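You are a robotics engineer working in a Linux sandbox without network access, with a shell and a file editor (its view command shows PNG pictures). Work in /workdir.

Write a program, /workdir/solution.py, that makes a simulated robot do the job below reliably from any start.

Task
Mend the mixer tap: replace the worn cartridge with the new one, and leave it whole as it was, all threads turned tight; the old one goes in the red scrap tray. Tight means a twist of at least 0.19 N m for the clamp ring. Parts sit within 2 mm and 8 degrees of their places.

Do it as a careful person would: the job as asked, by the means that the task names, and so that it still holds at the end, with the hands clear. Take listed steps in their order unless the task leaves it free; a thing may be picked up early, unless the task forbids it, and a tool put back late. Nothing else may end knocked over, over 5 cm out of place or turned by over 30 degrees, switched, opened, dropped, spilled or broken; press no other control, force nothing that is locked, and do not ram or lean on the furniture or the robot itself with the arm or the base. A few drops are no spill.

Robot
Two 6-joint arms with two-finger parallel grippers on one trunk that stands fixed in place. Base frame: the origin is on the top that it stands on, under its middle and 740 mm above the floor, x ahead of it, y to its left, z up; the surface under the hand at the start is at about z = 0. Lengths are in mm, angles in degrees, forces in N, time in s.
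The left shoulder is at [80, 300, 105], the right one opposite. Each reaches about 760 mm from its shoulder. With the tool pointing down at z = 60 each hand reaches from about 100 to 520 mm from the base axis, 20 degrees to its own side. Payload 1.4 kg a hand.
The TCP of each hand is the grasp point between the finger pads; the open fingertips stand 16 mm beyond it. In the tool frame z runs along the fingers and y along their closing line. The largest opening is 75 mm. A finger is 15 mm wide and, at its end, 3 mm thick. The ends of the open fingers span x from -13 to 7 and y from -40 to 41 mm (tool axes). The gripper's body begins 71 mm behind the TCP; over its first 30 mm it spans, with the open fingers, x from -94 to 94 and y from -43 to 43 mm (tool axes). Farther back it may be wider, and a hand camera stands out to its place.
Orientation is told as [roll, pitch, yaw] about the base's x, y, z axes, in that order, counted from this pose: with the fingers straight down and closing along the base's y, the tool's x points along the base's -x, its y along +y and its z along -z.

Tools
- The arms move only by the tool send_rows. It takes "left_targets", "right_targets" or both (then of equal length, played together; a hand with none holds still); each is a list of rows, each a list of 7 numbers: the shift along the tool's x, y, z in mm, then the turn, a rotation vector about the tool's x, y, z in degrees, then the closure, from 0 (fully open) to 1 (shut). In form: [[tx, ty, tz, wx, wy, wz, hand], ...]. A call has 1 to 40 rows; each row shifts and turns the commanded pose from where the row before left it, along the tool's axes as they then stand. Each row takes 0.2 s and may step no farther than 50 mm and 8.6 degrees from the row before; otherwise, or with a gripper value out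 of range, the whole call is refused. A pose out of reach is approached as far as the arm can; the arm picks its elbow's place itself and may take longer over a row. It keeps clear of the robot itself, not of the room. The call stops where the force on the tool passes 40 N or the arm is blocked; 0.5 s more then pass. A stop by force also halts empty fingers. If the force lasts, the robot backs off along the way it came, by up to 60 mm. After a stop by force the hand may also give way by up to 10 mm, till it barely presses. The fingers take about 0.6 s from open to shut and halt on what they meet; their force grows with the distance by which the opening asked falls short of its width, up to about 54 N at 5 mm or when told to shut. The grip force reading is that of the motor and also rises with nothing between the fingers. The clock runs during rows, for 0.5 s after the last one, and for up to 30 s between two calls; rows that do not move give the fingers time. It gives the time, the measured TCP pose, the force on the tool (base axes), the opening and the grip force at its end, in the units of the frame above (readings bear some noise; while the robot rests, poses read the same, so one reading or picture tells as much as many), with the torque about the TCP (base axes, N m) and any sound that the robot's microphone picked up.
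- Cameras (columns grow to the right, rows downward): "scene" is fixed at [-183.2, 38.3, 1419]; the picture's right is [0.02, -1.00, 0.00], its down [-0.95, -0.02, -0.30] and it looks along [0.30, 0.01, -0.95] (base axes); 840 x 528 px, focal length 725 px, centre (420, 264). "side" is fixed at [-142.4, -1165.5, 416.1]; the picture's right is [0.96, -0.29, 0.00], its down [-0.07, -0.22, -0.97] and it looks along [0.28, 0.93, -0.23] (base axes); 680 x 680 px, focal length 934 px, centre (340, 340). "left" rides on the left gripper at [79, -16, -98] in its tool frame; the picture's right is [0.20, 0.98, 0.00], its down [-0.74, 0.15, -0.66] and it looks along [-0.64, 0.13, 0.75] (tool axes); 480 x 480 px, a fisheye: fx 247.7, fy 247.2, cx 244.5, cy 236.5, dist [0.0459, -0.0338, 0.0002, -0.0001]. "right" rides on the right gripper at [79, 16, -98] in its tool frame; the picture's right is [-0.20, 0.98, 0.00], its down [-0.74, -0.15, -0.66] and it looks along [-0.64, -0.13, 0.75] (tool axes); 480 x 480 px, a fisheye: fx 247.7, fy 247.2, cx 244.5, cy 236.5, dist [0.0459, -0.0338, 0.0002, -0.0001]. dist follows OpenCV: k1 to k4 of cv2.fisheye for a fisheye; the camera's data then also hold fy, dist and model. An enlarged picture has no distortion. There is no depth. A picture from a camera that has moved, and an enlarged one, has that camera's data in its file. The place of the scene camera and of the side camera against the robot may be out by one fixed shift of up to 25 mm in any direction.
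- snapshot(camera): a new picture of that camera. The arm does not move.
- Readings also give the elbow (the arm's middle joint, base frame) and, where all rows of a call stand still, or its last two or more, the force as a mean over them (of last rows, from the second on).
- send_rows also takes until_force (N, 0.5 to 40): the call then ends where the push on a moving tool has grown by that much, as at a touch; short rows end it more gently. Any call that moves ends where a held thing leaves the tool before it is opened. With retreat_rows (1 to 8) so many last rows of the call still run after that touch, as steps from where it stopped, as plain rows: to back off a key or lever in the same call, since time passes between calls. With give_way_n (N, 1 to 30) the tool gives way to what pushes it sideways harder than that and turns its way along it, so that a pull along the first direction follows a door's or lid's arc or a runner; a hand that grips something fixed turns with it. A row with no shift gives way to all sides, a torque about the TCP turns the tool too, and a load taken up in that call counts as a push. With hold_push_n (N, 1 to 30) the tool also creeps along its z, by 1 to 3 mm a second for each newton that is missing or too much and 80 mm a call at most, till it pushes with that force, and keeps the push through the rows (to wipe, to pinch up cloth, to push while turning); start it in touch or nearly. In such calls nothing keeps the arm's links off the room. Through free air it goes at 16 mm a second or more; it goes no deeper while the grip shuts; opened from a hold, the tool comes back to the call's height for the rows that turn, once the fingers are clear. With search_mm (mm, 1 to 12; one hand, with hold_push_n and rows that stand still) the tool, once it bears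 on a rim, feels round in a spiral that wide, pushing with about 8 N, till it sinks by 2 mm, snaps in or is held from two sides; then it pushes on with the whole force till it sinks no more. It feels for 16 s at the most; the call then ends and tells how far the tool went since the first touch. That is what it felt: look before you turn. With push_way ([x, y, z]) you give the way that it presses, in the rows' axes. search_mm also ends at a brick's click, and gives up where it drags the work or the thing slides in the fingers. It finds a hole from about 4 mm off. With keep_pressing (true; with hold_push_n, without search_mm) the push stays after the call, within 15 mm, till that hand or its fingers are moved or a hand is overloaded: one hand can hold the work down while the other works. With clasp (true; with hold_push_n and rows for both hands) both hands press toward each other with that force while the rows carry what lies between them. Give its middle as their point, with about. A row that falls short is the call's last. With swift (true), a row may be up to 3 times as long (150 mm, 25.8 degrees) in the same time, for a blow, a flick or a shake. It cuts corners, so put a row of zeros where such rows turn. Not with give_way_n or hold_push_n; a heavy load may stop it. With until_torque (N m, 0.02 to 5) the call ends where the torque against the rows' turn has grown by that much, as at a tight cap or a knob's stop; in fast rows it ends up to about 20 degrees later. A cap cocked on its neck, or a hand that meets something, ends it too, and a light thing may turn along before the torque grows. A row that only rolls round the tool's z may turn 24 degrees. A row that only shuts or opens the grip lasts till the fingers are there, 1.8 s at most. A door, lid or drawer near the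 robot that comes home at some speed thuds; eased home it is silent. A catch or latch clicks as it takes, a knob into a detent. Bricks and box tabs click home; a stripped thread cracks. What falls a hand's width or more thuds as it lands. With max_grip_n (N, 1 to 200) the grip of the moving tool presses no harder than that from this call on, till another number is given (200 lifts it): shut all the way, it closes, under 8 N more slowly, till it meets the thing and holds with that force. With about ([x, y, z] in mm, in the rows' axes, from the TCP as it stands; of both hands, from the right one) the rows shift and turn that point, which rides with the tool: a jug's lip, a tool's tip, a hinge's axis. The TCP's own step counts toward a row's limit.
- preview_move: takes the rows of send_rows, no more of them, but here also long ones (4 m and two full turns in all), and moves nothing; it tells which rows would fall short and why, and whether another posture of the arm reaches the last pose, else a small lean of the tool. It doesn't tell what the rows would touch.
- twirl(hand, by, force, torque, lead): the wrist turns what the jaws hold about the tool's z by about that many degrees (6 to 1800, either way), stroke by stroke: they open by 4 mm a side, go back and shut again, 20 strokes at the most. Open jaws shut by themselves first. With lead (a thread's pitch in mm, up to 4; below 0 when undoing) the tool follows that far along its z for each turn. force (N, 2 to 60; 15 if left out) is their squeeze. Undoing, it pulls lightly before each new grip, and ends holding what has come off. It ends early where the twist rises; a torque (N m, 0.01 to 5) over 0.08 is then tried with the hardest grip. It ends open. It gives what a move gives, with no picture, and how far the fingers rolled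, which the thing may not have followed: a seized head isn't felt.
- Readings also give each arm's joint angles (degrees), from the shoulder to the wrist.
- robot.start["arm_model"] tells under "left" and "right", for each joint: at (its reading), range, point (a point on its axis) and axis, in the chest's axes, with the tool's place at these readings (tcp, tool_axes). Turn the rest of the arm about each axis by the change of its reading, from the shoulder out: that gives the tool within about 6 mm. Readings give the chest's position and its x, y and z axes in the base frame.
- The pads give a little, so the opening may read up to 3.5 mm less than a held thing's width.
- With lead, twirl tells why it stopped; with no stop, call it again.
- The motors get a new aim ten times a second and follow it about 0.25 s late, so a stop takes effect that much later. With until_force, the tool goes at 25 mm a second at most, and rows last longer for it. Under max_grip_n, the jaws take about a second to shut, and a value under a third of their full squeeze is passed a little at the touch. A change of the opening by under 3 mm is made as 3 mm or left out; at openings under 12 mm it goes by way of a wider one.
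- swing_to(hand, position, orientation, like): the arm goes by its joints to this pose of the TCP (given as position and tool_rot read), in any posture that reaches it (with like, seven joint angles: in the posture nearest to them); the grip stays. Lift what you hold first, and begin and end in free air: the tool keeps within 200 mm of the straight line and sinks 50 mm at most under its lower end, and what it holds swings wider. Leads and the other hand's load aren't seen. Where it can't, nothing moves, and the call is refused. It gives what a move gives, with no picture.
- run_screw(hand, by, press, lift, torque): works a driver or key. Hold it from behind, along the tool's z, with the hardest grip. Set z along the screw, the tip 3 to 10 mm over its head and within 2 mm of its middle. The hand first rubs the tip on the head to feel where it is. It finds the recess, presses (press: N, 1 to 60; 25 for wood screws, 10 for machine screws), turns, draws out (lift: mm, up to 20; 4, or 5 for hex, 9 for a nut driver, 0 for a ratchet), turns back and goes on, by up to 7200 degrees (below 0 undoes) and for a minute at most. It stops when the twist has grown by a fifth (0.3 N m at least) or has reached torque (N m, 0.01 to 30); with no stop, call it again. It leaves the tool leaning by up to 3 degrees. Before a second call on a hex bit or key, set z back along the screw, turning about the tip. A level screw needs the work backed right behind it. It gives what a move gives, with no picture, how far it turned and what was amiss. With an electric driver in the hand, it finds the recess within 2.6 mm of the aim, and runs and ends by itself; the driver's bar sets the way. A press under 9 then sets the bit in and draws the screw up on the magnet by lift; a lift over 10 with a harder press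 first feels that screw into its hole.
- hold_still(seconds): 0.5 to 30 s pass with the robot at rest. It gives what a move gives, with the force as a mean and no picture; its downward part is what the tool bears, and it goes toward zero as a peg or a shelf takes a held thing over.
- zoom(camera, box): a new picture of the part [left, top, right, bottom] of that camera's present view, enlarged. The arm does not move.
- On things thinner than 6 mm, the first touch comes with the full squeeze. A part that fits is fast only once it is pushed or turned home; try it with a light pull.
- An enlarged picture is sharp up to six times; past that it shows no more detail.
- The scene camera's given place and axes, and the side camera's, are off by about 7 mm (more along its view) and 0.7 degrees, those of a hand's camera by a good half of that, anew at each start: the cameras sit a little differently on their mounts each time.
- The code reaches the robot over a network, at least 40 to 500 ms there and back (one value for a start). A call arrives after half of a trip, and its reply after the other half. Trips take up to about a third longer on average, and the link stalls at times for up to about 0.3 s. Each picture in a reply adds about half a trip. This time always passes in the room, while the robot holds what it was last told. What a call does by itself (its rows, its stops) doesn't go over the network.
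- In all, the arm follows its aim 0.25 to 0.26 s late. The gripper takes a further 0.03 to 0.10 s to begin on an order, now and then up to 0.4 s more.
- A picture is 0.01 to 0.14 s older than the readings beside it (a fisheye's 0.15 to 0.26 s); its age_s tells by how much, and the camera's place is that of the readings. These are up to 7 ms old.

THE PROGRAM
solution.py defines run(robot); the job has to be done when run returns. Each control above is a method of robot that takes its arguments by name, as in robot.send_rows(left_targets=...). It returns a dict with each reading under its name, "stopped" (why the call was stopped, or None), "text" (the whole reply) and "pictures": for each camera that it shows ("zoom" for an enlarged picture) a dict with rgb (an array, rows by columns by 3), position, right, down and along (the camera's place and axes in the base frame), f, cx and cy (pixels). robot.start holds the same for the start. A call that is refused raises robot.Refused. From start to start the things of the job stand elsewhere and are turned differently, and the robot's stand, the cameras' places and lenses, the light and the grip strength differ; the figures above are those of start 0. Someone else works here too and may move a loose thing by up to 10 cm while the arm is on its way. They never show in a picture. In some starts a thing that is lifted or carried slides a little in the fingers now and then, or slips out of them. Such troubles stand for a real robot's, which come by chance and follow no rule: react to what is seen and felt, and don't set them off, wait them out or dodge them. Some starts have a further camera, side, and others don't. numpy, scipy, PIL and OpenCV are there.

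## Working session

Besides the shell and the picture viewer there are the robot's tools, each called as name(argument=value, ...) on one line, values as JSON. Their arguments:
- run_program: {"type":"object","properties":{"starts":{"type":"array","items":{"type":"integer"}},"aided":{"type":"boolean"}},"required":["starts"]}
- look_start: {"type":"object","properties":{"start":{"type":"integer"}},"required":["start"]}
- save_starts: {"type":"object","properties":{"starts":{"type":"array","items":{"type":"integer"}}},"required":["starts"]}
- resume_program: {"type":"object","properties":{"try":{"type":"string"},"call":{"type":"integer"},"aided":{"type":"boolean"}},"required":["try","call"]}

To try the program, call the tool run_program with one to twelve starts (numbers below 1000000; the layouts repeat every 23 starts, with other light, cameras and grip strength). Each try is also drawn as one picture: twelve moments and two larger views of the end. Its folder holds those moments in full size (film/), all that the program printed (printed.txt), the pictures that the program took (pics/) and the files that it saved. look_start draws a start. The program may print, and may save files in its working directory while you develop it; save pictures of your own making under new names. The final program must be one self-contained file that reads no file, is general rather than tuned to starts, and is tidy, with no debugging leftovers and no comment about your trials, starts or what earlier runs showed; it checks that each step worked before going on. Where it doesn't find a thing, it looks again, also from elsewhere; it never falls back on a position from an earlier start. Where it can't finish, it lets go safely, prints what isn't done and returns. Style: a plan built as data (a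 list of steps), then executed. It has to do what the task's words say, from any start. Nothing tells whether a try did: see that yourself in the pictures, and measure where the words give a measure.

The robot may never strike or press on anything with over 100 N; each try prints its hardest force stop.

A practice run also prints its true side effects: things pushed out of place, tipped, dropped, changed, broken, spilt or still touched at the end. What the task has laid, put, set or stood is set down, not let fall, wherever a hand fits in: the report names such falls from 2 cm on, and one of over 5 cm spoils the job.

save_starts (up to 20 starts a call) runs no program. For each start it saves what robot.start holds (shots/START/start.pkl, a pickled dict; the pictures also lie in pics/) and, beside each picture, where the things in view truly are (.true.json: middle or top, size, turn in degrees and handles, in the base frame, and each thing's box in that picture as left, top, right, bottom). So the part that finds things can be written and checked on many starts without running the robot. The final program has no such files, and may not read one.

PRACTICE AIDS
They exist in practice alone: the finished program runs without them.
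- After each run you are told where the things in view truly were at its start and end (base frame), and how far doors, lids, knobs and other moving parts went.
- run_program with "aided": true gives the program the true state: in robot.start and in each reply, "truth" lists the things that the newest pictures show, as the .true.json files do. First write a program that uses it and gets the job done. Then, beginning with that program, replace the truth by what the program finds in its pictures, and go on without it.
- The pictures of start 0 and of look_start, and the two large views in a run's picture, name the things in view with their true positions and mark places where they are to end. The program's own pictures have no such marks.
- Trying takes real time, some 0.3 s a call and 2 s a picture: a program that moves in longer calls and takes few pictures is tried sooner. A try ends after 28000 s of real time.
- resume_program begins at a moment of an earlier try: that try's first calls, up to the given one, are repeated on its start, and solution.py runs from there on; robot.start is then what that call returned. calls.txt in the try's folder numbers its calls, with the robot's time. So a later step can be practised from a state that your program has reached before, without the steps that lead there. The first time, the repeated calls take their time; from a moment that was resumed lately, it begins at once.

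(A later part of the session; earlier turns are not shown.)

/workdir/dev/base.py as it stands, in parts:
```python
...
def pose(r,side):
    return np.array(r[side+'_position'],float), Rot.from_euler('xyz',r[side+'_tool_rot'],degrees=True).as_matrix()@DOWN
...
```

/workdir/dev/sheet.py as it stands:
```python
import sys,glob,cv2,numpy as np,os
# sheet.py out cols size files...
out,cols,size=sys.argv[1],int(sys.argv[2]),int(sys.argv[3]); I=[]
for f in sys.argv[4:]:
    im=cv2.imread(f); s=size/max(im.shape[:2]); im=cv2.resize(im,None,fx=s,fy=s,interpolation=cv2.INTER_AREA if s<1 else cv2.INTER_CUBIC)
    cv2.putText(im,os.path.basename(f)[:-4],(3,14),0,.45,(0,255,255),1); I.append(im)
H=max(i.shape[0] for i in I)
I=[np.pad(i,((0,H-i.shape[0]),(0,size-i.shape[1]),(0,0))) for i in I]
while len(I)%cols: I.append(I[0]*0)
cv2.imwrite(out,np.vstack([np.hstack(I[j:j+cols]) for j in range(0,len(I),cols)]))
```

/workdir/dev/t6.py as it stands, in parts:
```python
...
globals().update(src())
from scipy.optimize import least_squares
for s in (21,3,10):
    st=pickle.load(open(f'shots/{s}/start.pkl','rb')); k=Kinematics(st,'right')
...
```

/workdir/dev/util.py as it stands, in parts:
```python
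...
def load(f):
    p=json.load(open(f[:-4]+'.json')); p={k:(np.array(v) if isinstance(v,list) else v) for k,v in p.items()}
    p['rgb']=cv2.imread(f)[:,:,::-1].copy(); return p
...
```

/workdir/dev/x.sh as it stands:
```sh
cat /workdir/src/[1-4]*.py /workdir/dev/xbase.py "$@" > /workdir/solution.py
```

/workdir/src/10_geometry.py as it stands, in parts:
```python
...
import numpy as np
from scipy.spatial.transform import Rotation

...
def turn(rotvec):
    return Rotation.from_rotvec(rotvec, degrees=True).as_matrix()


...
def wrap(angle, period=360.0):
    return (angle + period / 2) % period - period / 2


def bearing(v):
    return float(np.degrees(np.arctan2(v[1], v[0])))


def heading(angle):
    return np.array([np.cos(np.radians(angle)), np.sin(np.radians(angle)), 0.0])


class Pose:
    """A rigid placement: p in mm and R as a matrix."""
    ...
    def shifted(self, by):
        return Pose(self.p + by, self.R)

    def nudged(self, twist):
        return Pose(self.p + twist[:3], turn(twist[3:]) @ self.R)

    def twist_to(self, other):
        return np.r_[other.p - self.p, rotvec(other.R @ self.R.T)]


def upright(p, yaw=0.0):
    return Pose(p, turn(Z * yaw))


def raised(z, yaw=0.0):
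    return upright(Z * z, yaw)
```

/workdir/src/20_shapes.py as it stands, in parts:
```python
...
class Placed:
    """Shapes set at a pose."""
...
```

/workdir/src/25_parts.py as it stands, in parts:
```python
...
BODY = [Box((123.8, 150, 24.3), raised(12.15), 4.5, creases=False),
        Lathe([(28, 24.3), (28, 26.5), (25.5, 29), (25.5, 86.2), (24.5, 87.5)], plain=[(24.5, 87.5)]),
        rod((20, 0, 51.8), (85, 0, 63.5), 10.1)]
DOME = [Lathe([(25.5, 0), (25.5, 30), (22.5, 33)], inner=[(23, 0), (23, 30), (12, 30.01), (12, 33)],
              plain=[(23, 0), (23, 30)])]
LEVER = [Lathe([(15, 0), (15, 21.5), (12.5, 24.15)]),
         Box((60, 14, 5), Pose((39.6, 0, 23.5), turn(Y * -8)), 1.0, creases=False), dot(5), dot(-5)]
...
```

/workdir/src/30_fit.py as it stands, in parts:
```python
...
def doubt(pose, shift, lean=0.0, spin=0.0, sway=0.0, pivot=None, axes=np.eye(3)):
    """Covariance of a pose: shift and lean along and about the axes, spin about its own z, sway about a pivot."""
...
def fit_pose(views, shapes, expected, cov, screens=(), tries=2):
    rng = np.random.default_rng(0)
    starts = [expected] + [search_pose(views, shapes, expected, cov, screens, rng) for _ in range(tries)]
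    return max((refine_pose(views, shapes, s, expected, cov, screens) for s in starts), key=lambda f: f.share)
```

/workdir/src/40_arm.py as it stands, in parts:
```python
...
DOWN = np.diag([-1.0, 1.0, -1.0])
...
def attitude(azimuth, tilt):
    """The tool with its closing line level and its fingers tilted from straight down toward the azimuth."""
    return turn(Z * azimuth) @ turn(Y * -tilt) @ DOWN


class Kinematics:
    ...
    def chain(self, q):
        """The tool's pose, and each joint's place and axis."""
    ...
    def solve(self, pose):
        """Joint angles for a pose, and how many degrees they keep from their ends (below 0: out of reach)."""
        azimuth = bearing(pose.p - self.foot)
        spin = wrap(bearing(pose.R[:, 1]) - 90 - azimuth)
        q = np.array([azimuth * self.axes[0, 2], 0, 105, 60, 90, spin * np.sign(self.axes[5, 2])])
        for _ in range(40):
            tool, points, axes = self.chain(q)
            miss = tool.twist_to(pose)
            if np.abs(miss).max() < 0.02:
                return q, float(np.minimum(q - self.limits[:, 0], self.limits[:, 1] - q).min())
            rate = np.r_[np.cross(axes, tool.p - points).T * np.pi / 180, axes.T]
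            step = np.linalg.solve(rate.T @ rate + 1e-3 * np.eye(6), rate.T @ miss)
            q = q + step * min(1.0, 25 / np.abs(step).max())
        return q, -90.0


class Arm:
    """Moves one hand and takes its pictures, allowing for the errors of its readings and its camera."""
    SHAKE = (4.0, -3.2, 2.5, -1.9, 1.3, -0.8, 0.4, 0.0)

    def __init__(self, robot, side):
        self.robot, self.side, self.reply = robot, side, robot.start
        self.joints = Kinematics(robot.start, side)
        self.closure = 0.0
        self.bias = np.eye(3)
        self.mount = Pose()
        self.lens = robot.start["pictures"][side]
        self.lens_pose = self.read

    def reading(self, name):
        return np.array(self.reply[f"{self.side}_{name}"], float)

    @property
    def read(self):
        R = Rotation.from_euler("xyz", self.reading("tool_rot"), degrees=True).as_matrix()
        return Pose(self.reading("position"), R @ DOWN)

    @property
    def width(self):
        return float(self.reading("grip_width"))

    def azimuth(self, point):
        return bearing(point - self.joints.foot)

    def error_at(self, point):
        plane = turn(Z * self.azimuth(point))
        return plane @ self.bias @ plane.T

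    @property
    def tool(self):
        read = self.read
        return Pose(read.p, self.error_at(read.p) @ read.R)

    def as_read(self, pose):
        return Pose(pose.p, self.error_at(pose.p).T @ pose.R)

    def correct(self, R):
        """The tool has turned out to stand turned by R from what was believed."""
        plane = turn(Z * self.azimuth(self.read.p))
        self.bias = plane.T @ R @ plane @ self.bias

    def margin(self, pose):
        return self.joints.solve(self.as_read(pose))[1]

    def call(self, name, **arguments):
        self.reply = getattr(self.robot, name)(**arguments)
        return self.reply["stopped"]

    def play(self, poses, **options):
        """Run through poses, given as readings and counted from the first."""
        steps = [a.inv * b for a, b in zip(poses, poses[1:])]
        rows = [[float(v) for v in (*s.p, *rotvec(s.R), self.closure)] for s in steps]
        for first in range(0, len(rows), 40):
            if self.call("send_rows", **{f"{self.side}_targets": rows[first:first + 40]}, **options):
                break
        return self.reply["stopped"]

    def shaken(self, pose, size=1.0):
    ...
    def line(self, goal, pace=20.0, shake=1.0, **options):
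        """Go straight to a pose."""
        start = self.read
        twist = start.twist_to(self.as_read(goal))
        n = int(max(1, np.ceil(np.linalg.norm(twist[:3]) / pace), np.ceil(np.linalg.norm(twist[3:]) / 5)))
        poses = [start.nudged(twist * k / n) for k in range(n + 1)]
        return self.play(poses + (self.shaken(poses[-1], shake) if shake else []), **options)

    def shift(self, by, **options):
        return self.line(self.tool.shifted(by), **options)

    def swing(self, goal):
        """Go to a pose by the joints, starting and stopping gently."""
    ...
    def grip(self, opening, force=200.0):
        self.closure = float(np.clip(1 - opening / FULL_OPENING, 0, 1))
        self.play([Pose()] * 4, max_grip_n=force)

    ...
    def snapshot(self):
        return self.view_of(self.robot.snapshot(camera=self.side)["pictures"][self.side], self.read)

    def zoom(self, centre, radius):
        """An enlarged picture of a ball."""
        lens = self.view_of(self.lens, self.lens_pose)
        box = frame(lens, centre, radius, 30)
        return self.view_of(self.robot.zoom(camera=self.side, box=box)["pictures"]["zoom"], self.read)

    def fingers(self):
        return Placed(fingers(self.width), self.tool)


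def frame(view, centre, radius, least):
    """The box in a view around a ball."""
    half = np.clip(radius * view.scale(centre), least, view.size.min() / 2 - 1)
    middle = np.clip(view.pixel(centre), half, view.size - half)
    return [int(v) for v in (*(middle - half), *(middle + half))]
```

```bash
cd /workdir
python3 - <<'EOF'
import re
s=open('src/40_arm.py').read()
a=s.index('class Arm:'); b=s.index('    def play(self')
s=s[:a]+'''class Arm:
    """Moves one hand and takes its pictures, allowing for the errors of its joints and its camera."""
    SHAKE = (4.0, -3.2, 2.5, -1.9, 1.3, -0.8, 0.4, 0.0)
    OFFSET_DOUBT = np.array([0.5, 1.0, 1.0, 2.0, 2.0, 4.0])

    def __init__(self, robot, side):
        self.robot, self.side = robot, side
        self.joints = Kinematics(robot.start, side)
        self.closure = 0.0
        self.offsets = np.zeros(6)
        self.mount = Pose()
        self.take(robot.start)
        self.lens, self.lens_pose = robot.start["pictures"][side], self.read

    def take(self, reply):
        self.reply = reply
        R = Rotation.from_euler("xyz", self.reading("tool_rot"), degrees=True).as_matrix()
        self.read = Pose(self.reading("position"), R @ DOWN)
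        self.angles = self.joints.solve(self.read)[0]
        self.tool = self.joints.chain(self.angles + self.offsets)[0]
        self.width = float(self.reading("grip_width"))

    def reading(self, name):
        return np.array(self.reply[f"{self.side}_{name}"], float)

    def azimuth(self, point):
        return bearing(point - self.joints.foot)

    def as_read(self, pose):
        return self.joints.chain(self.joints.solve(pose)[0] - self.offsets)[0]

    def margin(self, pose):
        """How many degrees the joints keep from their ends at a pose (below 0: out of reach)."""
        q, reached = self.joints.solve(pose)
        q, limits = q - self.offsets, self.joints.limits
        return float(np.minimum(q - limits[:, 0], limits[:, 1] - q).min()) if reached else -90.0

    def learn(self, sightings, guess):
        """Find the joints' offsets from (angles, pose in the tool frame) of one upright thing; give its pose."""
        def misses(x):
            thing = guess.nudged(np.r_[x[6:9], 0, 0, x[9]])
            seen = [thing.twist_to(self.joints.chain(q + x[:6])[0] * rel) for q, rel in sightings]
            return np.r_[np.ravel(np.array(seen) / [0.5, 0.5, 0.5, 0.2, 0.2, 0.3]), x / np.r_[self.OFFSET_DOUBT, 30, 30, 2, 20]]

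        best = least_squares(misses, np.zeros(10), loss="soft_l1")
        self.offsets = best.x[:6]
        self.take(self.reply)
        return guess.nudged(np.r_[best.x[6:9], 0, 0, best.x[9]]), float(np.abs(best.fun[:-10]).max())

    def call(self, name, **arguments):
        self.take(getattr(self.robot, name)(**arguments))
        return self.reply["stopped"]

'''+s[b:]
s=s.replace('''        """Joint angles for a pose, and how many degrees they keep from their ends (below 0: out of reach)."""''','''        """Joint angles for a pose, and whether they reach it."""''')
s=s.replace("return q, float(np.minimum(q - self.limits[:, 0], self.limits[:, 1] - q).min())","return q, True").replace("return q, -90.0","return q, False")
s=s.replace('''        start = self.read
        (a, _), (b, _) = self.joints.solve(start), self.joints.solve(self.as_read(goal))
        twist = np.abs(start.twist_to(self.as_read(goal)))
        n = int(np.ceil(max(3, np.linalg.norm(twist[:3]) / 22, np.abs(b - a).sum() / 6)))''','''        a, b = self.angles, self.joints.solve(goal)[0] - self.offsets
        n = int(np.ceil(max(3, np.linalg.norm(goal.p - self.tool.p) / 22, np.abs(b - a).sum() / 6)))''')
open('src/40_arm.py','w').write(s)
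s=open('src/10_geometry.py').read()
s=s.replace("from scipy.spatial","from scipy.optimize import least_squares\nfrom scipy.spatial"); open('src/10_geometry.py','w').write(s)
EOF
cat > dev/xbase.py <<'EOF'
import pickle
LOG=[]; OUT=open('log.txt','w')
np.set_printoptions(precision=1,suppress=True,linewidth=200)
def say(*a): print(*a,file=OUT,flush=True)
def truth(r): return {t['name']:t for t in r['truth']}
def show(a,tag=''):
    r=a.reply; say(tag,'t',r['clock'],a.tool.p,'F',a.reading('wrist_force'),'T',r[a.side+'_wrist_torque'],'w',a.width,a.reading('grasp_force'),'|',(r['stopped'] or '')[:70], [l for l in r['text'].split('\n') if not l.startswith(('left_','right_','chest','clock','stopped')) and 'allow a turn' not in l])
def strip(v):
    import copy; v=copy.copy(v); v.smooth=None; v._gaps=None; return v.__dict__
def keep(tag,views,**kw):
    LOG.append(dict(tag=tag,views=[strip(v) for v in views],**{k:((v.p,v.R) if isinstance(v,Pose) else v) for k,v in kw.items()})); pickle.dump(LOG,open('log.pkl','wb'))
def calibrate(a):
    v=a.zoom(a.tool((0,0,0)),62); T=a.tool
    f=fit_pose([v],fingers(a.width),T,doubt(T,4,sway=.35,pivot=v.eye),tries=3)
    a.mount=a.mount*T.inv*f.pose; say('mount',a.mount.p,'%.2f'%f.share)
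class Tap: pass
def see_tap(a,tap,shapes,top,wide=False,screens=(),tag='tap',rad=42):
    vs=[a.snapshot()]; scr=[a.fingers(),*screens]
    cov=doubt(tap.pose,8,spin=2,sway=3,pivot=a.tool.p) if wide else doubt(tap.pose,2.5,spin=1,sway=.4,pivot=a.tool.p)
    f=fit_pose(vs,shapes,tap.pose,cov,scr)
    vs.append(a.zoom(f.pose((0,0,top)),rad))
    f=fit_pose(vs,shapes,f.pose,doubt(f.pose,1.5,sway=.5,pivot=a.tool.p),scr,tries=1)
    keep(tag,vs,pose=f.pose,tool=a.tool,width=a.width)
    say(tag,'share %.2f'%f.share,np.round(f.shares,2),f.pose.p,'moved',(tap.pose*raised(top)).twist_to(f.pose*raised(top)))
    tap.pose=f.pose
    return f
def survey(a,tap,shapes):
    S=[]; az=a.azimuth(tap.pose.p); guess=tap.pose*raised(120)
    for k,(da,tilt,roll) in enumerate([(0,20,0),(0,15,55),(0,15,-55),(0,35,0)]):
        R=attitude(az+da,tilt)@turn(Z*roll); a.swing(Pose(tap.pose((0,0,185)),R))
        f=see_tap(a,tap,shapes,110,k<2,rad=55); S.append((a.angles,a.tool.inv*f.pose*raised(120)))
        P,worst=a.learn(S,guess); tap.pose=P*raised(-120); say('offsets',a.offsets,tap.pose.p,worst)
def grasp(point,az,tilt,pinch=(-4,0,10)):
    R=attitude(az,tilt); return Pose(point-R@np.array(pinch,float),R)
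def tr(a,*names,cam='scene'):
    T=truth(a.robot.snapshot(camera=cam)); say({n:(T[n]['centre'],T[n]['yaw'],T[n]['tilt']) for n in T if any(k in n for k in names)})
def approach(a,tap,shapes,z,az,tilt,top,pinch=(-4,0,10),over=28,tag='tap'):
    g=lambda dz: grasp(tap.pose((0,0,z+dz)),az,tilt,pinch)
    a.swing(g(over)); see_tap(a,tap,shapes,top,tag=tag)
    a.line(g(over)); a.line(g(0),pace=10); see_tap(a,tap,shapes,top,tag=tag); say('err',a.tool.twist_to(g(0)))
    a.line(g(0))
def pull(a,n):
    p=a.read
    for k in range(n):
        a.play([p,p.shifted(Z*4),p.shifted(Z*8)]); show(a,'pull')
def park(a,spot,az,h,w,tag,tilt=20):
    keep(tag+'_held',[a.zoom(a.tool((0,0,10)),45)],tool=a.tool,width=a.width)
    a.swing(grasp(spot+Z*175,az,20)); a.line(grasp(spot+Z*(h+15),az,tilt))
    a.shift(-Z*30,pace=3,shake=0,until_force=5); show(a,'down')
    a.grip(w); a.shift(Z*45); keep(tag+'_parked',[a.zoom(spot+Z*15,45)],tool=a.tool,width=a.width,spot=spot); a.line(grasp(spot+Z*175,az,20))
def save(a,tap,name,**kw):
    pickle.dump(dict(offsets=a.offsets,mount=(a.mount.p,a.mount.R),closure=a.closure,tap=(tap.pose.p,tap.pose.R),side=a.side,**kw),open(name+'.pkl','wb')); say('saved',name,a.reply['clock'])
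def resumed(robot,start,path):
    s=pickle.load(open(f'/workdir/shots/{start}/start.pkl','rb')); d=pickle.load(open('/workdir/runs/'+path,'rb'))
    class R: pass
    r=R(); r.start=s; a=Arm(r,d['side']); a.robot=robot; a.mount=Pose(*d['mount']); a.offsets=d['offsets']; a.closure=d['closure']; a.take(robot.start)
    tap=Tap(); tap.pose=Pose(*d['tap']); return a,tap,d
def roll(a,axis,by,rise=0,step=8,**kw):
    T=a.tool; n=int(np.ceil(abs(by)/step))
    return a.play([a.as_read((axis*raised(rise*k/n,by*k/n)*axis.inv)*T) for k in range(n+1)],**kw)
EOF
cat > dev/e8.py <<'EOF'
def run(robot):
    T=truth(robot.start); d=T['dome cover']; tap=Tap(); tap.pose=upright([*d['centre'][:2],8],d['yaw']-90)
    a=Arm(robot,'right'); az=a.azimuth(tap.pose.p)
    calibrate(a)
    a.swing(Pose([330,-290,215],attitude(0,25)))
    full=[*BODY,Placed(DOME,raised(88)),Placed(LEVER,raised(122))]
    survey(a,tap,full)
    laz=tap.pose.yaw+180+np.clip(wrap(az-tap.pose.yaw-180),-12,12)
    approach(a,tap,full,133.5,laz,20,130)
    a.grip(0); pull(a,5)
    S=[tap.pose.p+heading(az+90)*130, tap.pose.p+heading(az+45)*140, tap.pose.p+heading(az-10)*125]
    park(a,S[0],laz,11.5,60,'lever'); a.grip(75)
    approach(a,tap,full[:4],102,az,20,115,over=50,tag='dome')
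    a.grip(0); show(a,'dome gripped'); pull(a,8)
    park(a,S[1],az,14,75,'dome')
    a.swing(grasp(tap.pose((0,0,170)),az,20)); see_tap(a,tap,BODY,110,tag='ring')
    approach(a,tap,BODY,108,az-45,0,110,pinch=(0,0,8),over=35,tag='ring')
    save(a,tap,'s1',S=S)
    for k in range(6):
        a.grip(0,30); show(a,'grip')
        roll(a,tap.pose,90); show(a,'rolled'); tr(a,'ring','body',cam='right')
        a.grip(58); roll(a,tap.pose,-90)
        see_tap(a,tap,BODY,105,tag='ring',rad=34)
        a.line(grasp(tap.pose((0,0,108)),az-45,0,(0,0,8)))
EOF
sh dev/x.sh dev/e8.py
```

```text
(no output)
```

run_program(starts=[21], aided=true)

```text
start 21: the program ran to its end; ended at 225 s after 121 calls; force stops 0; side effects: none; picture: runs/012_start21/film.png
truly, at the start (base frame, mm): mixer tap body middle [269.0, -124.0, 58.0], turned -76.0 degrees; new cartridge middle [265.0, -301.0, 38.0], turned -18.0 degrees; dome cover middle [296.0, -117.0, 113.0], turned -76.0 degrees; tap lever middle [269.0, -124.0, 146.0], turned -76.0 degrees; scrap top [362.0, -341.0, 12.0], turned -89.0 degrees; red scrap tray middle [362.0, -341.0, 22.0], turned -89.0 degrees; mixer tap board middle [319.0, -147.0, 12.0], turned -89.0 degrees; mixer tap leaflet middle [656.0, 213.0, 133.0], turned -94.0 degrees; green t-shirt middle [361.0, -652.0, 32.0], its own corners (two of the hem, then the upper outer ends) [[365.0, -731.0, 1.0], [357.0, -659.0, 1.0], [459.0, -603.0, 1.0], [284.0, -707.0, 1.0]], the middle of its top edge [383.0, -568.0, 5.0], 20% lying open
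truly, at the end (base frame, mm): mixer tap body middle [269.0, -124.0, 58.0], turned -76.0 degrees; new cartridge middle [265.0, -301.0, 38.0], turned -18.0 degrees; clamp ring middle [296.0, -118.0, 113.0], turned 90.0 degrees; dome cover middle [312.0, 19.0, 25.0], turned -75.0 degrees; tap lever middle [189.0, -22.0, 23.0], turned -76.0 degrees; worn cartridge middle [296.0, -118.0, 116.0], turned -76.0 degrees; scrap top [362.0, -341.0, 12.0], turned -89.0 degrees; mixer tap board middle [319.0, -147.0, 12.0], turned -89.0 degrees; red scrap tray middle [362.0, -341.0, 22.0], turned -89.0 degrees; mixer tap leaflet middle [656.0, 213.0, 133.0], turned -94.0 degrees
```

```bash
cd /workdir; grep -v '^pull' runs/012_start21/log.txt | cut -c1-230; tail -3 runs/012_start21/calls.txt
```

```text
mount [-8.1  0.9 -2.1] 0.93
tap share 0.88 [1.  0.9 0.4 0.9 0.9] [ 299.6 -109.2    9.1] moved [ 2.8  6.1  1.1  0.9 -0.5  5.4]
offsets [-0.   0.1  0.1  0.7  0.4 -0.3] [ 296.5 -115.1    7.9] 0.035943547568695326
tap share 0.85 [0.8 0.9 0.8 0.9 0.8] [ 293.2 -115.4    7.6] moved [-3.3 -1.5 -0.3  0.6  0.   0.1]
offsets [ 0.  -0.3  0.3  1.2  2.6  6.3] [ 295.7 -118.7    8.1] 1.0270392742199874
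tap share 0.93 [1.  0.9 0.8 0.9 0.9] [ 294.7 -118.3    8.9] moved [-1.1  0.7  0.8 -0.1 -0.   0.2]
offsets [ 0.  -1.   0.9  1.3  2.5  6. ] [ 292.7 -120.     8.7] 1.1544700890185595
tap share 0.88 [0.9 0.9 0.6 0.8 0.9] [ 293.4 -118.4    8.6] moved [ 1.3  1.1 -0.1  0.3  0.3 -0.1]
offsets [-0.  -0.8  0.8  1.1  2.4  5.5] [ 293.7 -119.2    8.4] 2.6175943793773513
tap share 0.87 [0.8 0.9 0.2 0.9 0.9] [ 293.5 -119.2    8.8] moved [-0.3 -0.1  0.4  0.  -0.  -0.3]
tap share 0.89 [0.9 0.9 0.5 0.9 0.9] [ 293.8 -119.5    8.6] moved [ 0.5 -0.2 -0.2 -0.   0.1  0.2]
err [ 2.2  0.8  0.4  0.1 -0.1 -0. ]
down t 65.6 [208.3 -18.5  30.6] F [0.2 0.6 1.2] T [-0.03, -0.02, 0.0] w 28.8 59.9 | stopped in row 9 (right hand): the force on the tool changed by as muc []
dome share 0.82 [0.9 0.9 0.6 0.8] [ 294.1 -119.2    8.3] moved [ 0.3  0.1 -0.2  0.1  0.  -0.1]
dome share 0.84 [0.9 0.9 0.9 0.8] [ 294.  -118.9    8.2] moved [-0.1  0.5 -0.1 -0.1 -0.  -0.1]
err [-1.   0.4 -0.8 -0.2  0.  -0.1]
dome gripped t 93.4 [ 287.9 -122.1  118.3] F [2.  0.6 0.8] T [0.01, 0.07, 0.04] w 49.9 59.8 |  []
down t 114.6 [306.4  14.1  33.1] F [-0.9 -1.5 -0.6] T [0.03, 0.0, 0.0] w 49.9 59.7 | stopped in row 10 (right hand): the force on the tool changed by as mu []
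ring share 0.82 [0.9 0.8 0.6] [ 294.1 -119.4    8.3] moved [ 0.1 -0.7  0.1  0.1 -0.   0.2]
ring share 0.75 [0.8 0.7 0.9] [ 292.2 -121.     8.1] moved [-2.  -1.4 -0.2 -0.1 -0.   0.2]
ring share 0.74 [0.8 0.7 0.9] [ 292.1 -120.9    8.2] moved [-0.1  0.1  0.2 -0.  -0.   0. ]
err [ 0.1  0.2  1.5  0.4 -0.7  0.2]
saved s1 144.6
grip t 147.2 [ 291.6 -120.6  123.7] F [0.4 0.1 0.1] T [-0.05, 0.03, 0.01] w 42.9 29.8 |  []
rolled t 150.3 [ 291.6 -119.2  124.6] F [ 0.2 -0.7  0.4] T [0.02, -0.33, -0.08] w 42.9 28.9 |  []
{'mixer tap body': ([269.0, -124.0, 58.0], -76.0, 0), 'clamp ring': ([296.0, -117.0, 111.0], 10.0, 0)}
ring share 0.69 [0.7 0.7 0.9] [ 292.5 -121.3    8.1] moved [ 0.3 -0.3 -0.2 -0.  -0.  -0.1]
grip t 160.4 [ 292.8 -121.1  123.2] F [-0.8  0.8 -0.4] T [-0.02, -0.01, 0.04] w 42.9 27.3 |  []
rolled t 163.5 [ 292.6 -119.9  124.5] F [1.8 4.5 2.5] T [-0.15, 0.03, -0.06] w 42.6 27.8 |  []
{'mixer tap body': ([269.0, -124.0, 58.0], -76.0, 0), 'clamp ring': ([296.0, -117.0, 112.0], 98.0, 0)}
ring share 0.71 [0.7 0.7 0.8] [ 292.7 -121.3    8.1] moved [ 0.1  0.   0.   0.  -0.1  0. ]
grip t 173.7 [ 292.8 -121.   122.9] F [ 1.5  1.2 -0.8] T [-0.06, 0.08, 0.08] w 42.6 26.5 |  []
rolled t 176.8 [ 292.2 -119.4  124. ] F [1.6 2.9 1.1] T [-0.12, -0.26, -0.06] w 42.6 26.5 |  []
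{'mixer tap body': ([269.0, -124.0, 58.0], -76.0, 0), 'clamp ring': ([296.0, -117.0, 112.0], -175.0, 0)}
ring share 0.69 [0.7 0.7 0.7] [ 292.6 -121.2    8.3] moved [-0.1  0.   0.2  0.   0.  -0. ]
grip t 187.2 [ 293.4 -121.4  124.4] F [-0.8  0.9 -0.4] T [-0.03, 0.03, -0.01] w 42.2 29.3 |  []
rolled t 190.2 [ 292.  -119.1  125.6] F [-2.2  1.6 -0.1] T [-0.01, -0.81, -0.11] w 42.2 29.7 |  []
{'mixer tap body': ([269.0, -124.0, 58.0], -76.0, 0), 'clamp ring': ([296.0, -118.0, 113.0], -87.0, 0)}
ring share 0.68 [0.7 0.7 0.6] [ 292.8 -121.5    8.3] moved [ 0.2 -0.2 -0.1 -0.  -0.1  0.2]
grip t 200.6 [ 294.4 -121.6  123.4] F [ 1.4  0.9 -0.6] T [0.01, 0.03, 0.04] w 42.2 29.4 |  []
rolled t 203.7 [ 292.3 -118.1  124.5] F [-1.9  0.5  0.3] T [0.05, -0.15, -0.11] w 42.2 29.8 |  []
{'mixer tap body': ([269.0, -124.0, 58.0], -76.0, 0), 'clamp ring': ([296.0, -118.0, 113.0], 2.0, 0)}
ring share 0.70 [0.7 0.7 0.8] [ 292.8 -121.5    8.1] moved [ 0.   0.  -0.2  0.   0.  -0.2]
grip t 214.1 [ 292.6 -121.1  124.6] F [1.4 0.8 0. ] T [-0.01, 0.04, -0.01] w 42.6 29.2 |  []
rolled t 217.2 [ 292.2 -120.3  125.5] F [-2.   1.4  0.8] T [0.06, -0.54, -0.11] w 42.6 29.6 |  []
{'mixer tap body': ([269.0, -124.0, 58.0], -76.0, 0), 'clamp ring': ([296.0, -118.0, 113.0], 90.0, 0)}
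ring share 0.69 [0.7 0.7 0.7] [ 292.9 -121.5    8.1] moved [ 0.1 -0.1 -0.1  0.   0.  -0.1]
119 222.1 s snapshot
120 222.6 s zoom
121 225.4 s send_rows
```

```bash
cd /workdir; cat > dev/e9.py <<'EOF'
def run(robot):
    a,tap,d=resumed(robot,21,'012_start21/s1.pkl'); a.closure=1-58/75; az=a.azimuth(tap.pose.p)
    see_tap(a,tap,BODY,105,tag='ring',rad=34)
    for k in range(14):
        a.grip(0,30); z0=a.tool.p[2]
        roll(a,tap.pose,90,rise=.4); show(a,'rolled'); tr(a,'ring',cam='right')
        z1=a.tool.p[2]; a.line(a.tool.shifted(Z*7),pace=4,shake=0); show(a,'pull'); say('rise',a.tool.p[2]-z1)
        if a.tool.p[2]-z1>3.5: break
        a.line(a.tool.shifted(-Z*1),shake=0)
        a.grip(58); roll(a,tap.pose,-90)
        a.line(grasp(tap.pose((0,0,110+.375*k)),az-45,0,(0,0,8)))
    keep('off',[a.zoom(tap.pose((0,0,105)),34)],pose=tap.pose,tool=a.tool,width=a.width)
    save(a,tap,'s2',S=d['S'])
EOF
sh dev/x.sh dev/e9.py
```

```text
(no output)
```

resume_program(try="012_start21", call=121, aided=true)

```text
start 21: the program ran to its end; ended at 427 s after 115 calls; force stops 0; side effects: none; picture: runs/013_start21/film.png
truly, at the start (base frame, mm): mixer tap body middle [269.0, -124.0, 58.0], turned -76.0 degrees; new cartridge middle [265.0, -301.0, 38.0], turned -18.0 degrees; dome cover middle [296.0, -117.0, 113.0], turned -76.0 degrees; tap lever middle [269.0, -124.0, 146.0], turned -76.0 degrees; scrap top [362.0, -341.0, 12.0], turned -89.0 degrees; red scrap tray middle [362.0, -341.0, 22.0], turned -89.0 degrees; mixer tap board middle [319.0, -147.0, 12.0], turned -89.0 degrees; mixer tap leaflet middle [656.0, 213.0, 133.0], turned -94.0 degrees; green t-shirt middle [361.0, -652.0, 32.0], its own corners (two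 of the hem, then the upper outer ends) [[365.0, -731.0, 1.0], [357.0, -659.0, 1.0], [459.0, -603.0, 1.0], [284.0, -707.0, 1.0]], the middle of its top edge [383.0, -568.0, 5.0], 20% lying open
truly, at the end (base frame, mm): mixer tap body middle [270.0, -125.0, 58.0], turned -76.0 degrees; new cartridge middle [265.0, -301.0, 38.0], turned -18.0 degrees; clamp ring middle [297.0, -118.0, 117.0], turned -111.0 degrees; dome cover middle [313.0, 18.0, 25.0], turned -75.0 degrees; tap lever middle [189.0, -22.0, 23.0], turned -76.0 degrees; worn cartridge middle [297.0, -118.0, 116.0], turned -76.0 degrees; scrap top [363.0, -342.0, 12.0], turned -89.0 degrees; mixer tap board middle [319.0, -147.0, 12.0], turned -89.0 degrees; red scrap tray middle [363.0, -342.0, 22.0], turned -89.0 degrees; mixer tap leaflet middle [656.0, 213.0, 133.0], turned -94.0 degrees
```

```bash
cd /workdir; cat runs/013_start21/log.txt | cut -c1-200; tail -3 runs/013_start21/calls.txt
```

```text
ring share 0.69 [0.7 0.7 0.9] [ 292.7 -121.6    7.9] moved [ 0.5 -0.6 -0.3 -0.  -0.  -0.1]
rolled t 231.5 [ 292.6 -119.8  125.8] F [-2.1  1.9  1.2] T [-0.1, -0.31, -0.1] w 42.6 27.7 |  []
{'clamp ring': ([296.0, -118.0, 114.0], 179.0, 0)}
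pull t 232.9 [ 291.8 -120.   126.3] F [-2.   0.2 -5.7] T [0.06, -0.35, -0.08] w 42.6 27.8 |  []
rise 0.4338689235108717
rolled t 245.8 [ 292.3 -120.6  126.9] F [0.9 2.6 0.3] T [0.12, -0.39, -0.08] w 42.6 27.5 |  []
{'clamp ring': ([296.0, -118.0, 114.0], -93.0, 0)}
pull t 247.1 [ 291.3 -121.2  127.4] F [-0.9 -0.9 -6. ] T [0.04, -0.31, -0.09] w 42.6 28.0 |  []
rise 0.5359605443221938
rolled t 260.0 [ 291.9 -120.   127.8] F [-0.6  0.8  0.4] T [0.05, -0.42, -0.08] w 42.9 27.7 |  []
{'clamp ring': ([296.0, -118.0, 114.0], -4.0, 0)}
pull t 261.3 [ 291.3 -120.5  128.4] F [-0.7 -0.4 -5.8] T [0.04, -0.35, -0.09] w 42.9 27.6 |  []
rise 0.6330832320500264
rolled t 274.4 [ 292.  -120.8  126.4] F [-0.3  0.7  0.5] T [0.03, -0.4, -0.05] w 42.9 27.5 |  []
{'clamp ring': ([296.0, -118.0, 115.0], 84.0, 0)}
pull t 275.7 [ 292.  -121.7  126.4] F [-2.   0.2 -4.1] T [0.02, -0.59, -0.11] w 42.9 27.6 |  []
rise 0.012672978064813378
rolled t 288.6 [ 291.8 -121.1  127.5] F [-1.3 -0.8  0. ] T [0.09, -0.37, -0.05] w 42.9 27.2 |  []
{'clamp ring': ([296.0, -118.0, 115.0], 173.0, 0)}
pull t 289.9 [ 291.5 -122.1  128. ] F [-2.7 -1.4 -5.9] T [0.04, -0.36, -0.09] w 42.9 27.1 |  []
rise 0.5324728784743229
rolled t 302.9 [ 292.3 -120.3  128.7] F [-1.1  1.3  0.5] T [-0.05, -0.63, -0.07] w 42.9 27.6 |  []
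{'clamp ring': ([296.0, -118.0, 116.0], -99.0, 0)}
pull t 304.2 [ 291.9 -121.   128.8] F [-2.3 -0.4 -6.2] T [-0.03, -0.57, -0.05] w 42.9 27.4 |  []
rise 0.033883666207742635
rolled t 317.1 [ 292.7 -119.9  129.6] F [2.3 1.7 2.4] T [-0.11, -0.11, -0.07] w 42.9 29.7 |  []
{'clamp ring': ([296.0, -118.0, 116.0], -11.0, 0)}
pull t 318.4 [ 291.7 -120.3  129.7] F [-0.1 -0.2 -3.3] T [-0.01, -0.09, -0.1] w 42.9 29.6 |  []
rise 0.13878747585462747
rolled t 331.2 [ 292.4 -121.7  128.8] F [-2.6 -0.1 -0.5] T [-0.08, -0.67, -0.11] w 42.9 29.6 |  []
{'clamp ring': ([296.0, -118.0, 116.0], 77.0, 0)}
pull t 332.6 [ 292.  -122.6  129.1] F [-2.5 -1.1 -5.7] T [-0.09, -0.54, -0.11] w 42.9 29.4 |  []
rise 0.31635930988036876
rolled t 345.4 [ 292.5 -122.2  129.6] F [0.5 2.9 1.8] T [-0.15, -0.17, -0.07] w 42.9 27.5 |  []
{'clamp ring': ([297.0, -118.0, 117.0], 165.0, 0)}
pull t 346.8 [ 291.3 -122.3  129.8] F [-1.6 -0.7 -5.1] T [-0.07, -0.26, -0.07] w 42.6 27.6 |  []
rise 0.24676434259700386
rolled t 359.8 [ 292.6 -122.2  129.8] F [1.5 2.8 1. ] T [-0.15, -0.32, -0.11] w 42.6 26.9 |  []
{'clamp ring': ([297.0, -118.0, 117.0], -107.0, 0)}
pull t 361.2 [ 291.8 -122.8  130.3] F [-1.6 -1.4 -7.2] T [-0.08, -0.2, -0.04] w 42.6 27.3 |  []
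rise 0.4394691305185461
rolled t 374.1 [ 292.6 -121.4  130.4] F [2.  1.8 1.3] T [0.05, 0.0, -0.05] w 42.6 28.1 |  []
{'clamp ring': ([297.0, -118.0, 117.0], -19.0, 1)}
pull t 375.5 [ 292.1 -122.5  130.6] F [-0.3  0.6 -1.8] T [0.05, -0.03, -0.06] w 42.6 27.9 |  []
rise 0.2264759938619818
rolled t 388.4 [ 292.7 -121.   132.8] F [-0.3 -0.7  0.5] T [0.01, 0.02, -0.04] w 42.2 30.4 |  []
{'clamp ring': ([297.0, -118.0, 117.0], 71.0, 1)}
pull t 389.7 [ 292.2 -121.6  133.3] F [-0.9 -0.1 -2.3] T [0.06, -0.02, 0.0] w 42.2 30.1 |  []
rise 0.517594660357446
rolled t 402.7 [ 292.4 -123.4  130. ] F [1.1 2.  1.6] T [-0.02, -0.02, -0.04] w 42.2 30.3 |  []
{'clamp ring': ([297.0, -118.0, 117.0], 160.0, 1)}
pull t 404.1 [ 291.5 -123.9  133.3] F [ 0.2 -0.6 -2.9] T [0.05, 0.03, -0.02] w 42.2 30.1 |  []
rise 3.2410002799595077
rolled t 417.1 [ 292.6 -121.2  133. ] F [-1.1  0.5  1.7] T [0.05, -0.03, -0.03] w 42.6 30.3 |  []
{'clamp ring': ([297.0, -119.0, 117.0], -112.0, 1)}
pull t 418.4 [ 292.4 -122.3  133.5] F [-2.6 -1.3 -3.4] T [0.0, 0.0, -0.01] w 42.6 29.8 |  []
rise 0.5178163103053635
saved s2 426.5
234 424.0 s send_rows
235 426.5 s send_rows
236 426.6 s zoom
```

```bash
cd /workdir; cat > dev/e10.py <<'EOF'
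def run(robot):
    a,tap,d=resumed(robot,21,'013_start21/s2.pkl'); az=a.azimuth(tap.pose.p); S=d['S']
    roll(a,tap.pose,45); a.line(grasp(tap.pose((0,0,112)),az,0,(0,0,8)))
    a.grip(0,30); a.shift(Z*16,pace=4,until_force=8); show(a,'up')
    a.line(grasp(tap.pose((0,0,145)),az,8,(0,0,8)),pace=4,until_force=8); show(a,'up')
    a.line(grasp(tap.pose((0,0,175)),az,20,(0,0,8)),pace=6,until_force=8); show(a,'up')
    park(a,S[2],az,14,62,'ring',tilt=0)
    for da,tilt,r,z in ((0,20,0,165),(0,10,50,160),(0,10,-50,160),(0,40,0,165)):
        a.swing(Pose(tap.pose((0,0,z)),attitude(az+da,tilt)@turn(Z*r))); see_tap(a,tap,BODY,108,tag='neck',rad=36)
    approach(a,tap,BODY,128,tap.pose.yaw+180,20,110,over=30,tag='neck')
    a.grip(0,40); show(a,'stem'); save(a,tap,'s3',S=S); pull(a,9); tr(a,'worn','body','ring',cam='right')
    keep('old_held',[a.zoom(a.tool((0,0,35)),45)],tool=a.tool,width=a.width)
    T=truth(robot.snapshot(camera='scene')); tray=np.array(T['scrap top']['centre']); taz=a.azimuth(tray)
    a.swing(grasp(tray+Z*150,taz,20)); a.line(grasp(tray+Z*65,taz,20)); a.shift(-Z*30,pace=3,shake=0,until_force=5); show(a,'down')
    a.grip(50); a.shift(Z*30); keep('old_parked',[a.zoom(tray+Z*28,45)],tool=a.tool,width=a.width); a.line(grasp(tray+Z*170,taz,20)); a.grip(75)
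    for da,tilt,r,z,x in ((0,20,0,150,0),(0,0,0,125,0),(0,0,50,125,40),(0,0,-50,125,40),(0,0,0,125,60),(0,0,0,125,80),(0,0,90,125,70)):
        R=attitude(az+da,tilt)@turn(Z*r); g=Pose(tap.pose((0,0,z))-R@X*x,R); say(a.margin(g))
        if a.margin(g)<0: continue
        a.swing(g); see_tap(a,tap,BODY,90,tag='bore',rad=30)
    a.line(grasp(tap.pose((0,0,170)),az,20))
    save(a,tap,'s4',S=S)
EOF
sh dev/x.sh dev/e10.py
```

```text
(no output)
```

resume_program(try="013_start21", call=236, aided=true)

```text
start 21: the program crashed; ended at 520 s after 47 calls; force stops 0; side effects: mt worn is still touched; picture: runs/014_start21/film.png
truly, at the start (base frame, mm): mixer tap body middle [269.0, -124.0, 58.0], turned -76.0 degrees; new cartridge middle [265.0, -301.0, 38.0], turned -18.0 degrees; dome cover middle [296.0, -117.0, 113.0], turned -76.0 degrees; tap lever middle [269.0, -124.0, 146.0], turned -76.0 degrees; scrap top [362.0, -341.0, 12.0], turned -89.0 degrees; red scrap tray middle [362.0, -341.0, 22.0], turned -89.0 degrees; mixer tap board middle [319.0, -147.0, 12.0], turned -89.0 degrees; mixer tap leaflet middle [656.0, 213.0, 133.0], turned -94.0 degrees; green t-shirt middle [361.0, -652.0, 32.0], its own corners (two of the hem, then the upper outer ends) [[365.0, -731.0, 1.0], [357.0, -659.0, 1.0], [459.0, -603.0, 1.0], [284.0, -707.0, 1.0]], the middle of its top edge [383.0, -568.0, 5.0], 20% lying open
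truly, at the end (base frame, mm): mixer tap body middle [270.0, -125.0, 58.0], turned -76.0 degrees; new cartridge middle [265.0, -301.0, 38.0], turned -18.0 degrees; clamp ring middle [407.0, -57.0, 21.0], turned -111.0 degrees; dome cover middle [313.0, 18.0, 25.0], turned -75.0 degrees; tap lever middle [189.0, -22.0, 23.0], turned -76.0 degrees; worn cartridge middle [298.0, -117.0, 183.0], turned -76.0 degrees; scrap top [363.0, -342.0, 12.0], turned -89.0 degrees; mixer tap board middle [319.0, -147.0, 12.0], turned -89.0 degrees; mixer tap leaflet middle [656.0, 213.0, 133.0], turned -94.0 degrees; red scrap tray middle [363.0, -342.0, 22.0], turned -89.0 degrees
Traceback (most recent call last):
  File "solution.py", line 651, in run
    T=truth(robot.snapshot(camera='scene')); tray=np.array(T['scrap top']['centre']); taz=a.azimuth(tray)
                                                           ~^^^^^^^^^^^^^
KeyError: 'scrap top'
```

```bash
cd /workdir; cat runs/014_start21/log.txt | cut -c1-200; tail -1 runs/014_start21/calls.txt; python3 dev/sheet.py v/a.png 5 380 runs/014_start21/pics/*_zoom.png
```

```text
up t 436.3 [ 293.5 -119.8  140.2] F [ 0.8 -0.6 -2. ] T [-0.02, 0.03, -0.02] w 42.6 28.5 |  []
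up t 440.1 [ 291.  -122.7  159.8] F [ 1.6  0.  -0.2] T [0.04, -0.03, 0.03] w 42.6 28.1 |  []
up t 443.9 [ 290.2 -125.   190.5] F [ 1.2  0.8 -1.2] T [-0.02, 0.0, 0.0] w 42.6 27.6 |  []
down t 456.0 [404.1 -58.8  32.2] F [1.8 1.7 0. ] T [0.0, 0.03, 0.01] w 42.6 27.6 | stopped in row 11 (right hand): the force on the tool changed by as mu []
neck share 0.82 [1.  0.8 0.4] [ 294.5 -119.6    8.4] moved [ 1.9  1.9  0.5  0.1  0.  -0. ]
neck share 0.78 [0.8 0.8 0.8] [ 294.1 -121.2    7.7] moved [-0.5 -1.7 -0.7  0.1 -0.  -0.1]
neck share 0.75 [0.8 0.7 0.7] [ 294.  -120.     8.6] moved [-0.2  1.6  0.9 -0.2 -0.   0.1]
neck share 0.89 [1.  0.9 0.8] [ 295.8 -119.2    8.7] moved [ 2.   0.4  0.1  0.2  0.1 -0.3]
neck share 0.84 [1.  0.8 0.6] [ 295.3 -121.1    8.2] moved [-0.7 -1.7 -0.4 -0.1 -0.1  0.2]
neck share 0.86 [1.  0.8 0.8] [ 295.3 -121.     8.2] moved [ 0.1  0.2 -0.  -0.1  0.   0. ]
err [ 1.8  1.9 -0.2  0.2 -0.3  0.2]
stem t 509.9 [ 287.5 -122.4  148.1] F [-1.  -0.8  0.6] T [0.03, 0.02, -0.02] w 8.0 46.2 |  []
saved s3 509.9
pull t 511.0 [ 287.7 -122.2  148.5] F [-1.5 -1.9 -4.5] T [0.02, -0.06, 0.01] w 8.0 46.0 |  []
pull t 512.1 [ 288.5 -121.9  149.3] F [-0.9 -1.6 -8.7] T [0.13, -0.11, 0.0] w 8.0 46.1 |  []
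pull t 513.1 [ 288.8 -121.   150.1] F [  0.7  -0.7 -12.4] T [0.08, -0.07, 0.0] w 8.0 46.1 |  []
pull t 514.2 [ 288.9 -120.8  153.5] F [  0.5  -1.  -15.4] T [0.14, -0.1, 0.04] w 8.0 46.1 |  []
pull t 515.3 [ 289.1 -121.3  165.9] F [  1.   -0.6 -12.4] T [0.1, -0.06, 0.05] w 8.0 45.8 |  []
pull t 516.4 [ 289.2 -121.2  170.8] F [ -1.4  -1.7 -11.8] T [0.1, -0.07, 0.02] w 8.0 46.3 |  []
pull t 517.4 [ 289.4 -120.8  194.5] F [ 0.9  0.  -1.6] T [0.02, 0.01, 0.02] w 8.0 46.3 |  []
pull t 518.5 [ 289.1 -121.1  205.8] F [-0.9 -2.1 -2.5] T [0.05, -0.03, 0.03] w 8.0 46.2 |  []
pull t 519.6 [ 288.3 -121.5  215.3] F [-1.5 -1.3 -2.6] T [0.01, 0.0, 0.01] w 8.0 46.2 |  []
{'mixer tap body': ([270.0, -125.0, 58.0], -76.0, 0), 'clamp ring': ([407.0, -57.0, 21.0], -111.0, 0), 'worn cartridge': ([298.0, -117.0, 183.0], -76.0, 1)}
283 520.3 s snapshot
```

View /workdir/v/a.png

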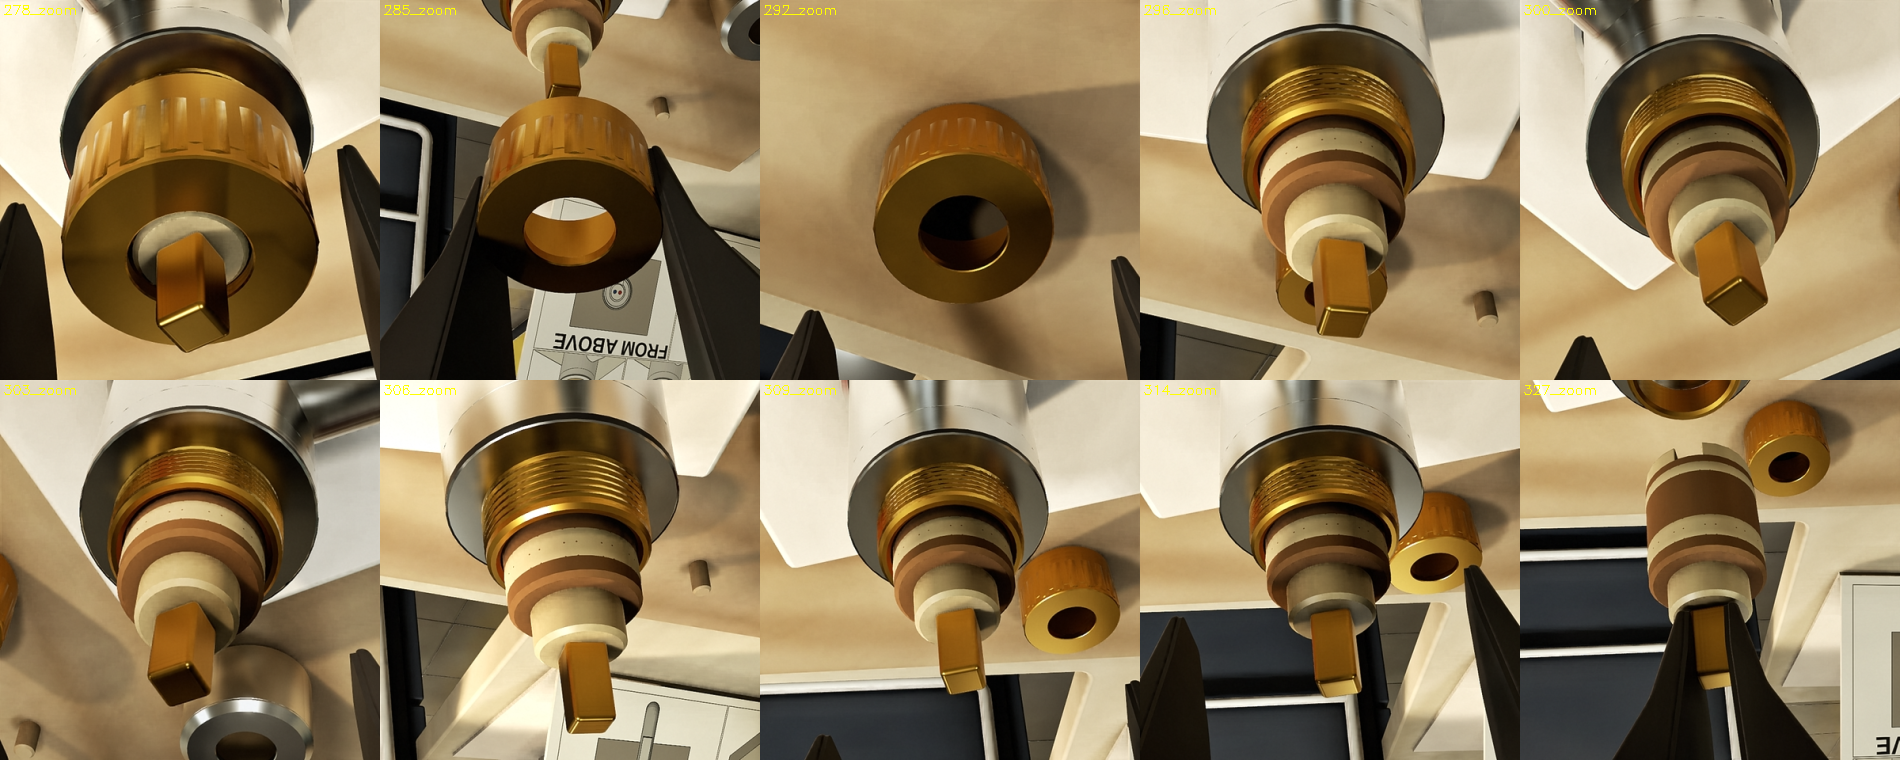

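```bash
cd /workdir; cat > dev/e11.py <<'EOF'
def run(robot):
    a,tap,d=resumed(robot,21,'014_start21/s3.pkl'); az=a.azimuth(tap.pose.p); S=d['S']
    tray=np.array([362,-341,12.]); taz=a.azimuth(tray)
    a.swing(grasp(tray+Z*150,taz,20)); a.line(grasp(tray+Z*65,taz,20)); a.shift(-Z*30,pace=3,shake=0,until_force=5); show(a,'down')
    a.grip(50); a.shift(Z*30); keep('old_parked',[a.zoom(tray+Z*28,45)],tool=a.tool,width=a.width); a.line(grasp(tray+Z*170,taz,20)); a.grip(75)
    a.swing(grasp(tap.pose((0,0,170)),az,20))
    for da,tilt,r,z,x in ((0,20,0,150,0),(0,0,0,125,0),(0,0,50,125,40),(0,0,-50,125,40),(0,0,0,125,60),(0,0,0,125,80),(0,0,90,125,70)):
        R=attitude(az+da,tilt)@turn(Z*r); g=Pose(tap.pose((0,0,z))-R@X*x,R); say(a.margin(g))
        if a.margin(g)<0: continue
        a.swing(g); see_tap(a,tap,BODY,90,tag='bore',rad=30)
    a.line(grasp(tap.pose((0,0,170)),az,20))
    c=np.array([265,-301,8.]); caz=a.azimuth(c)
    for da in (-60,0,60):
      for tilt in (20,45):
        g=grasp(c+Z*85,caz+da,tilt); say(a.margin(g))
        if a.margin(g)<0: continue
        a.swing(g); keep('new',[a.snapshot(),a.zoom(c+Z*28,42)],tool=a.tool,width=a.width,pose=upright(c,72))
    a.swing(grasp(c+Z*120,caz,20))
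    save(a,tap,'s4',S=S)
EOF
sh dev/x.sh dev/e11.py
```

```text
(no output)
```

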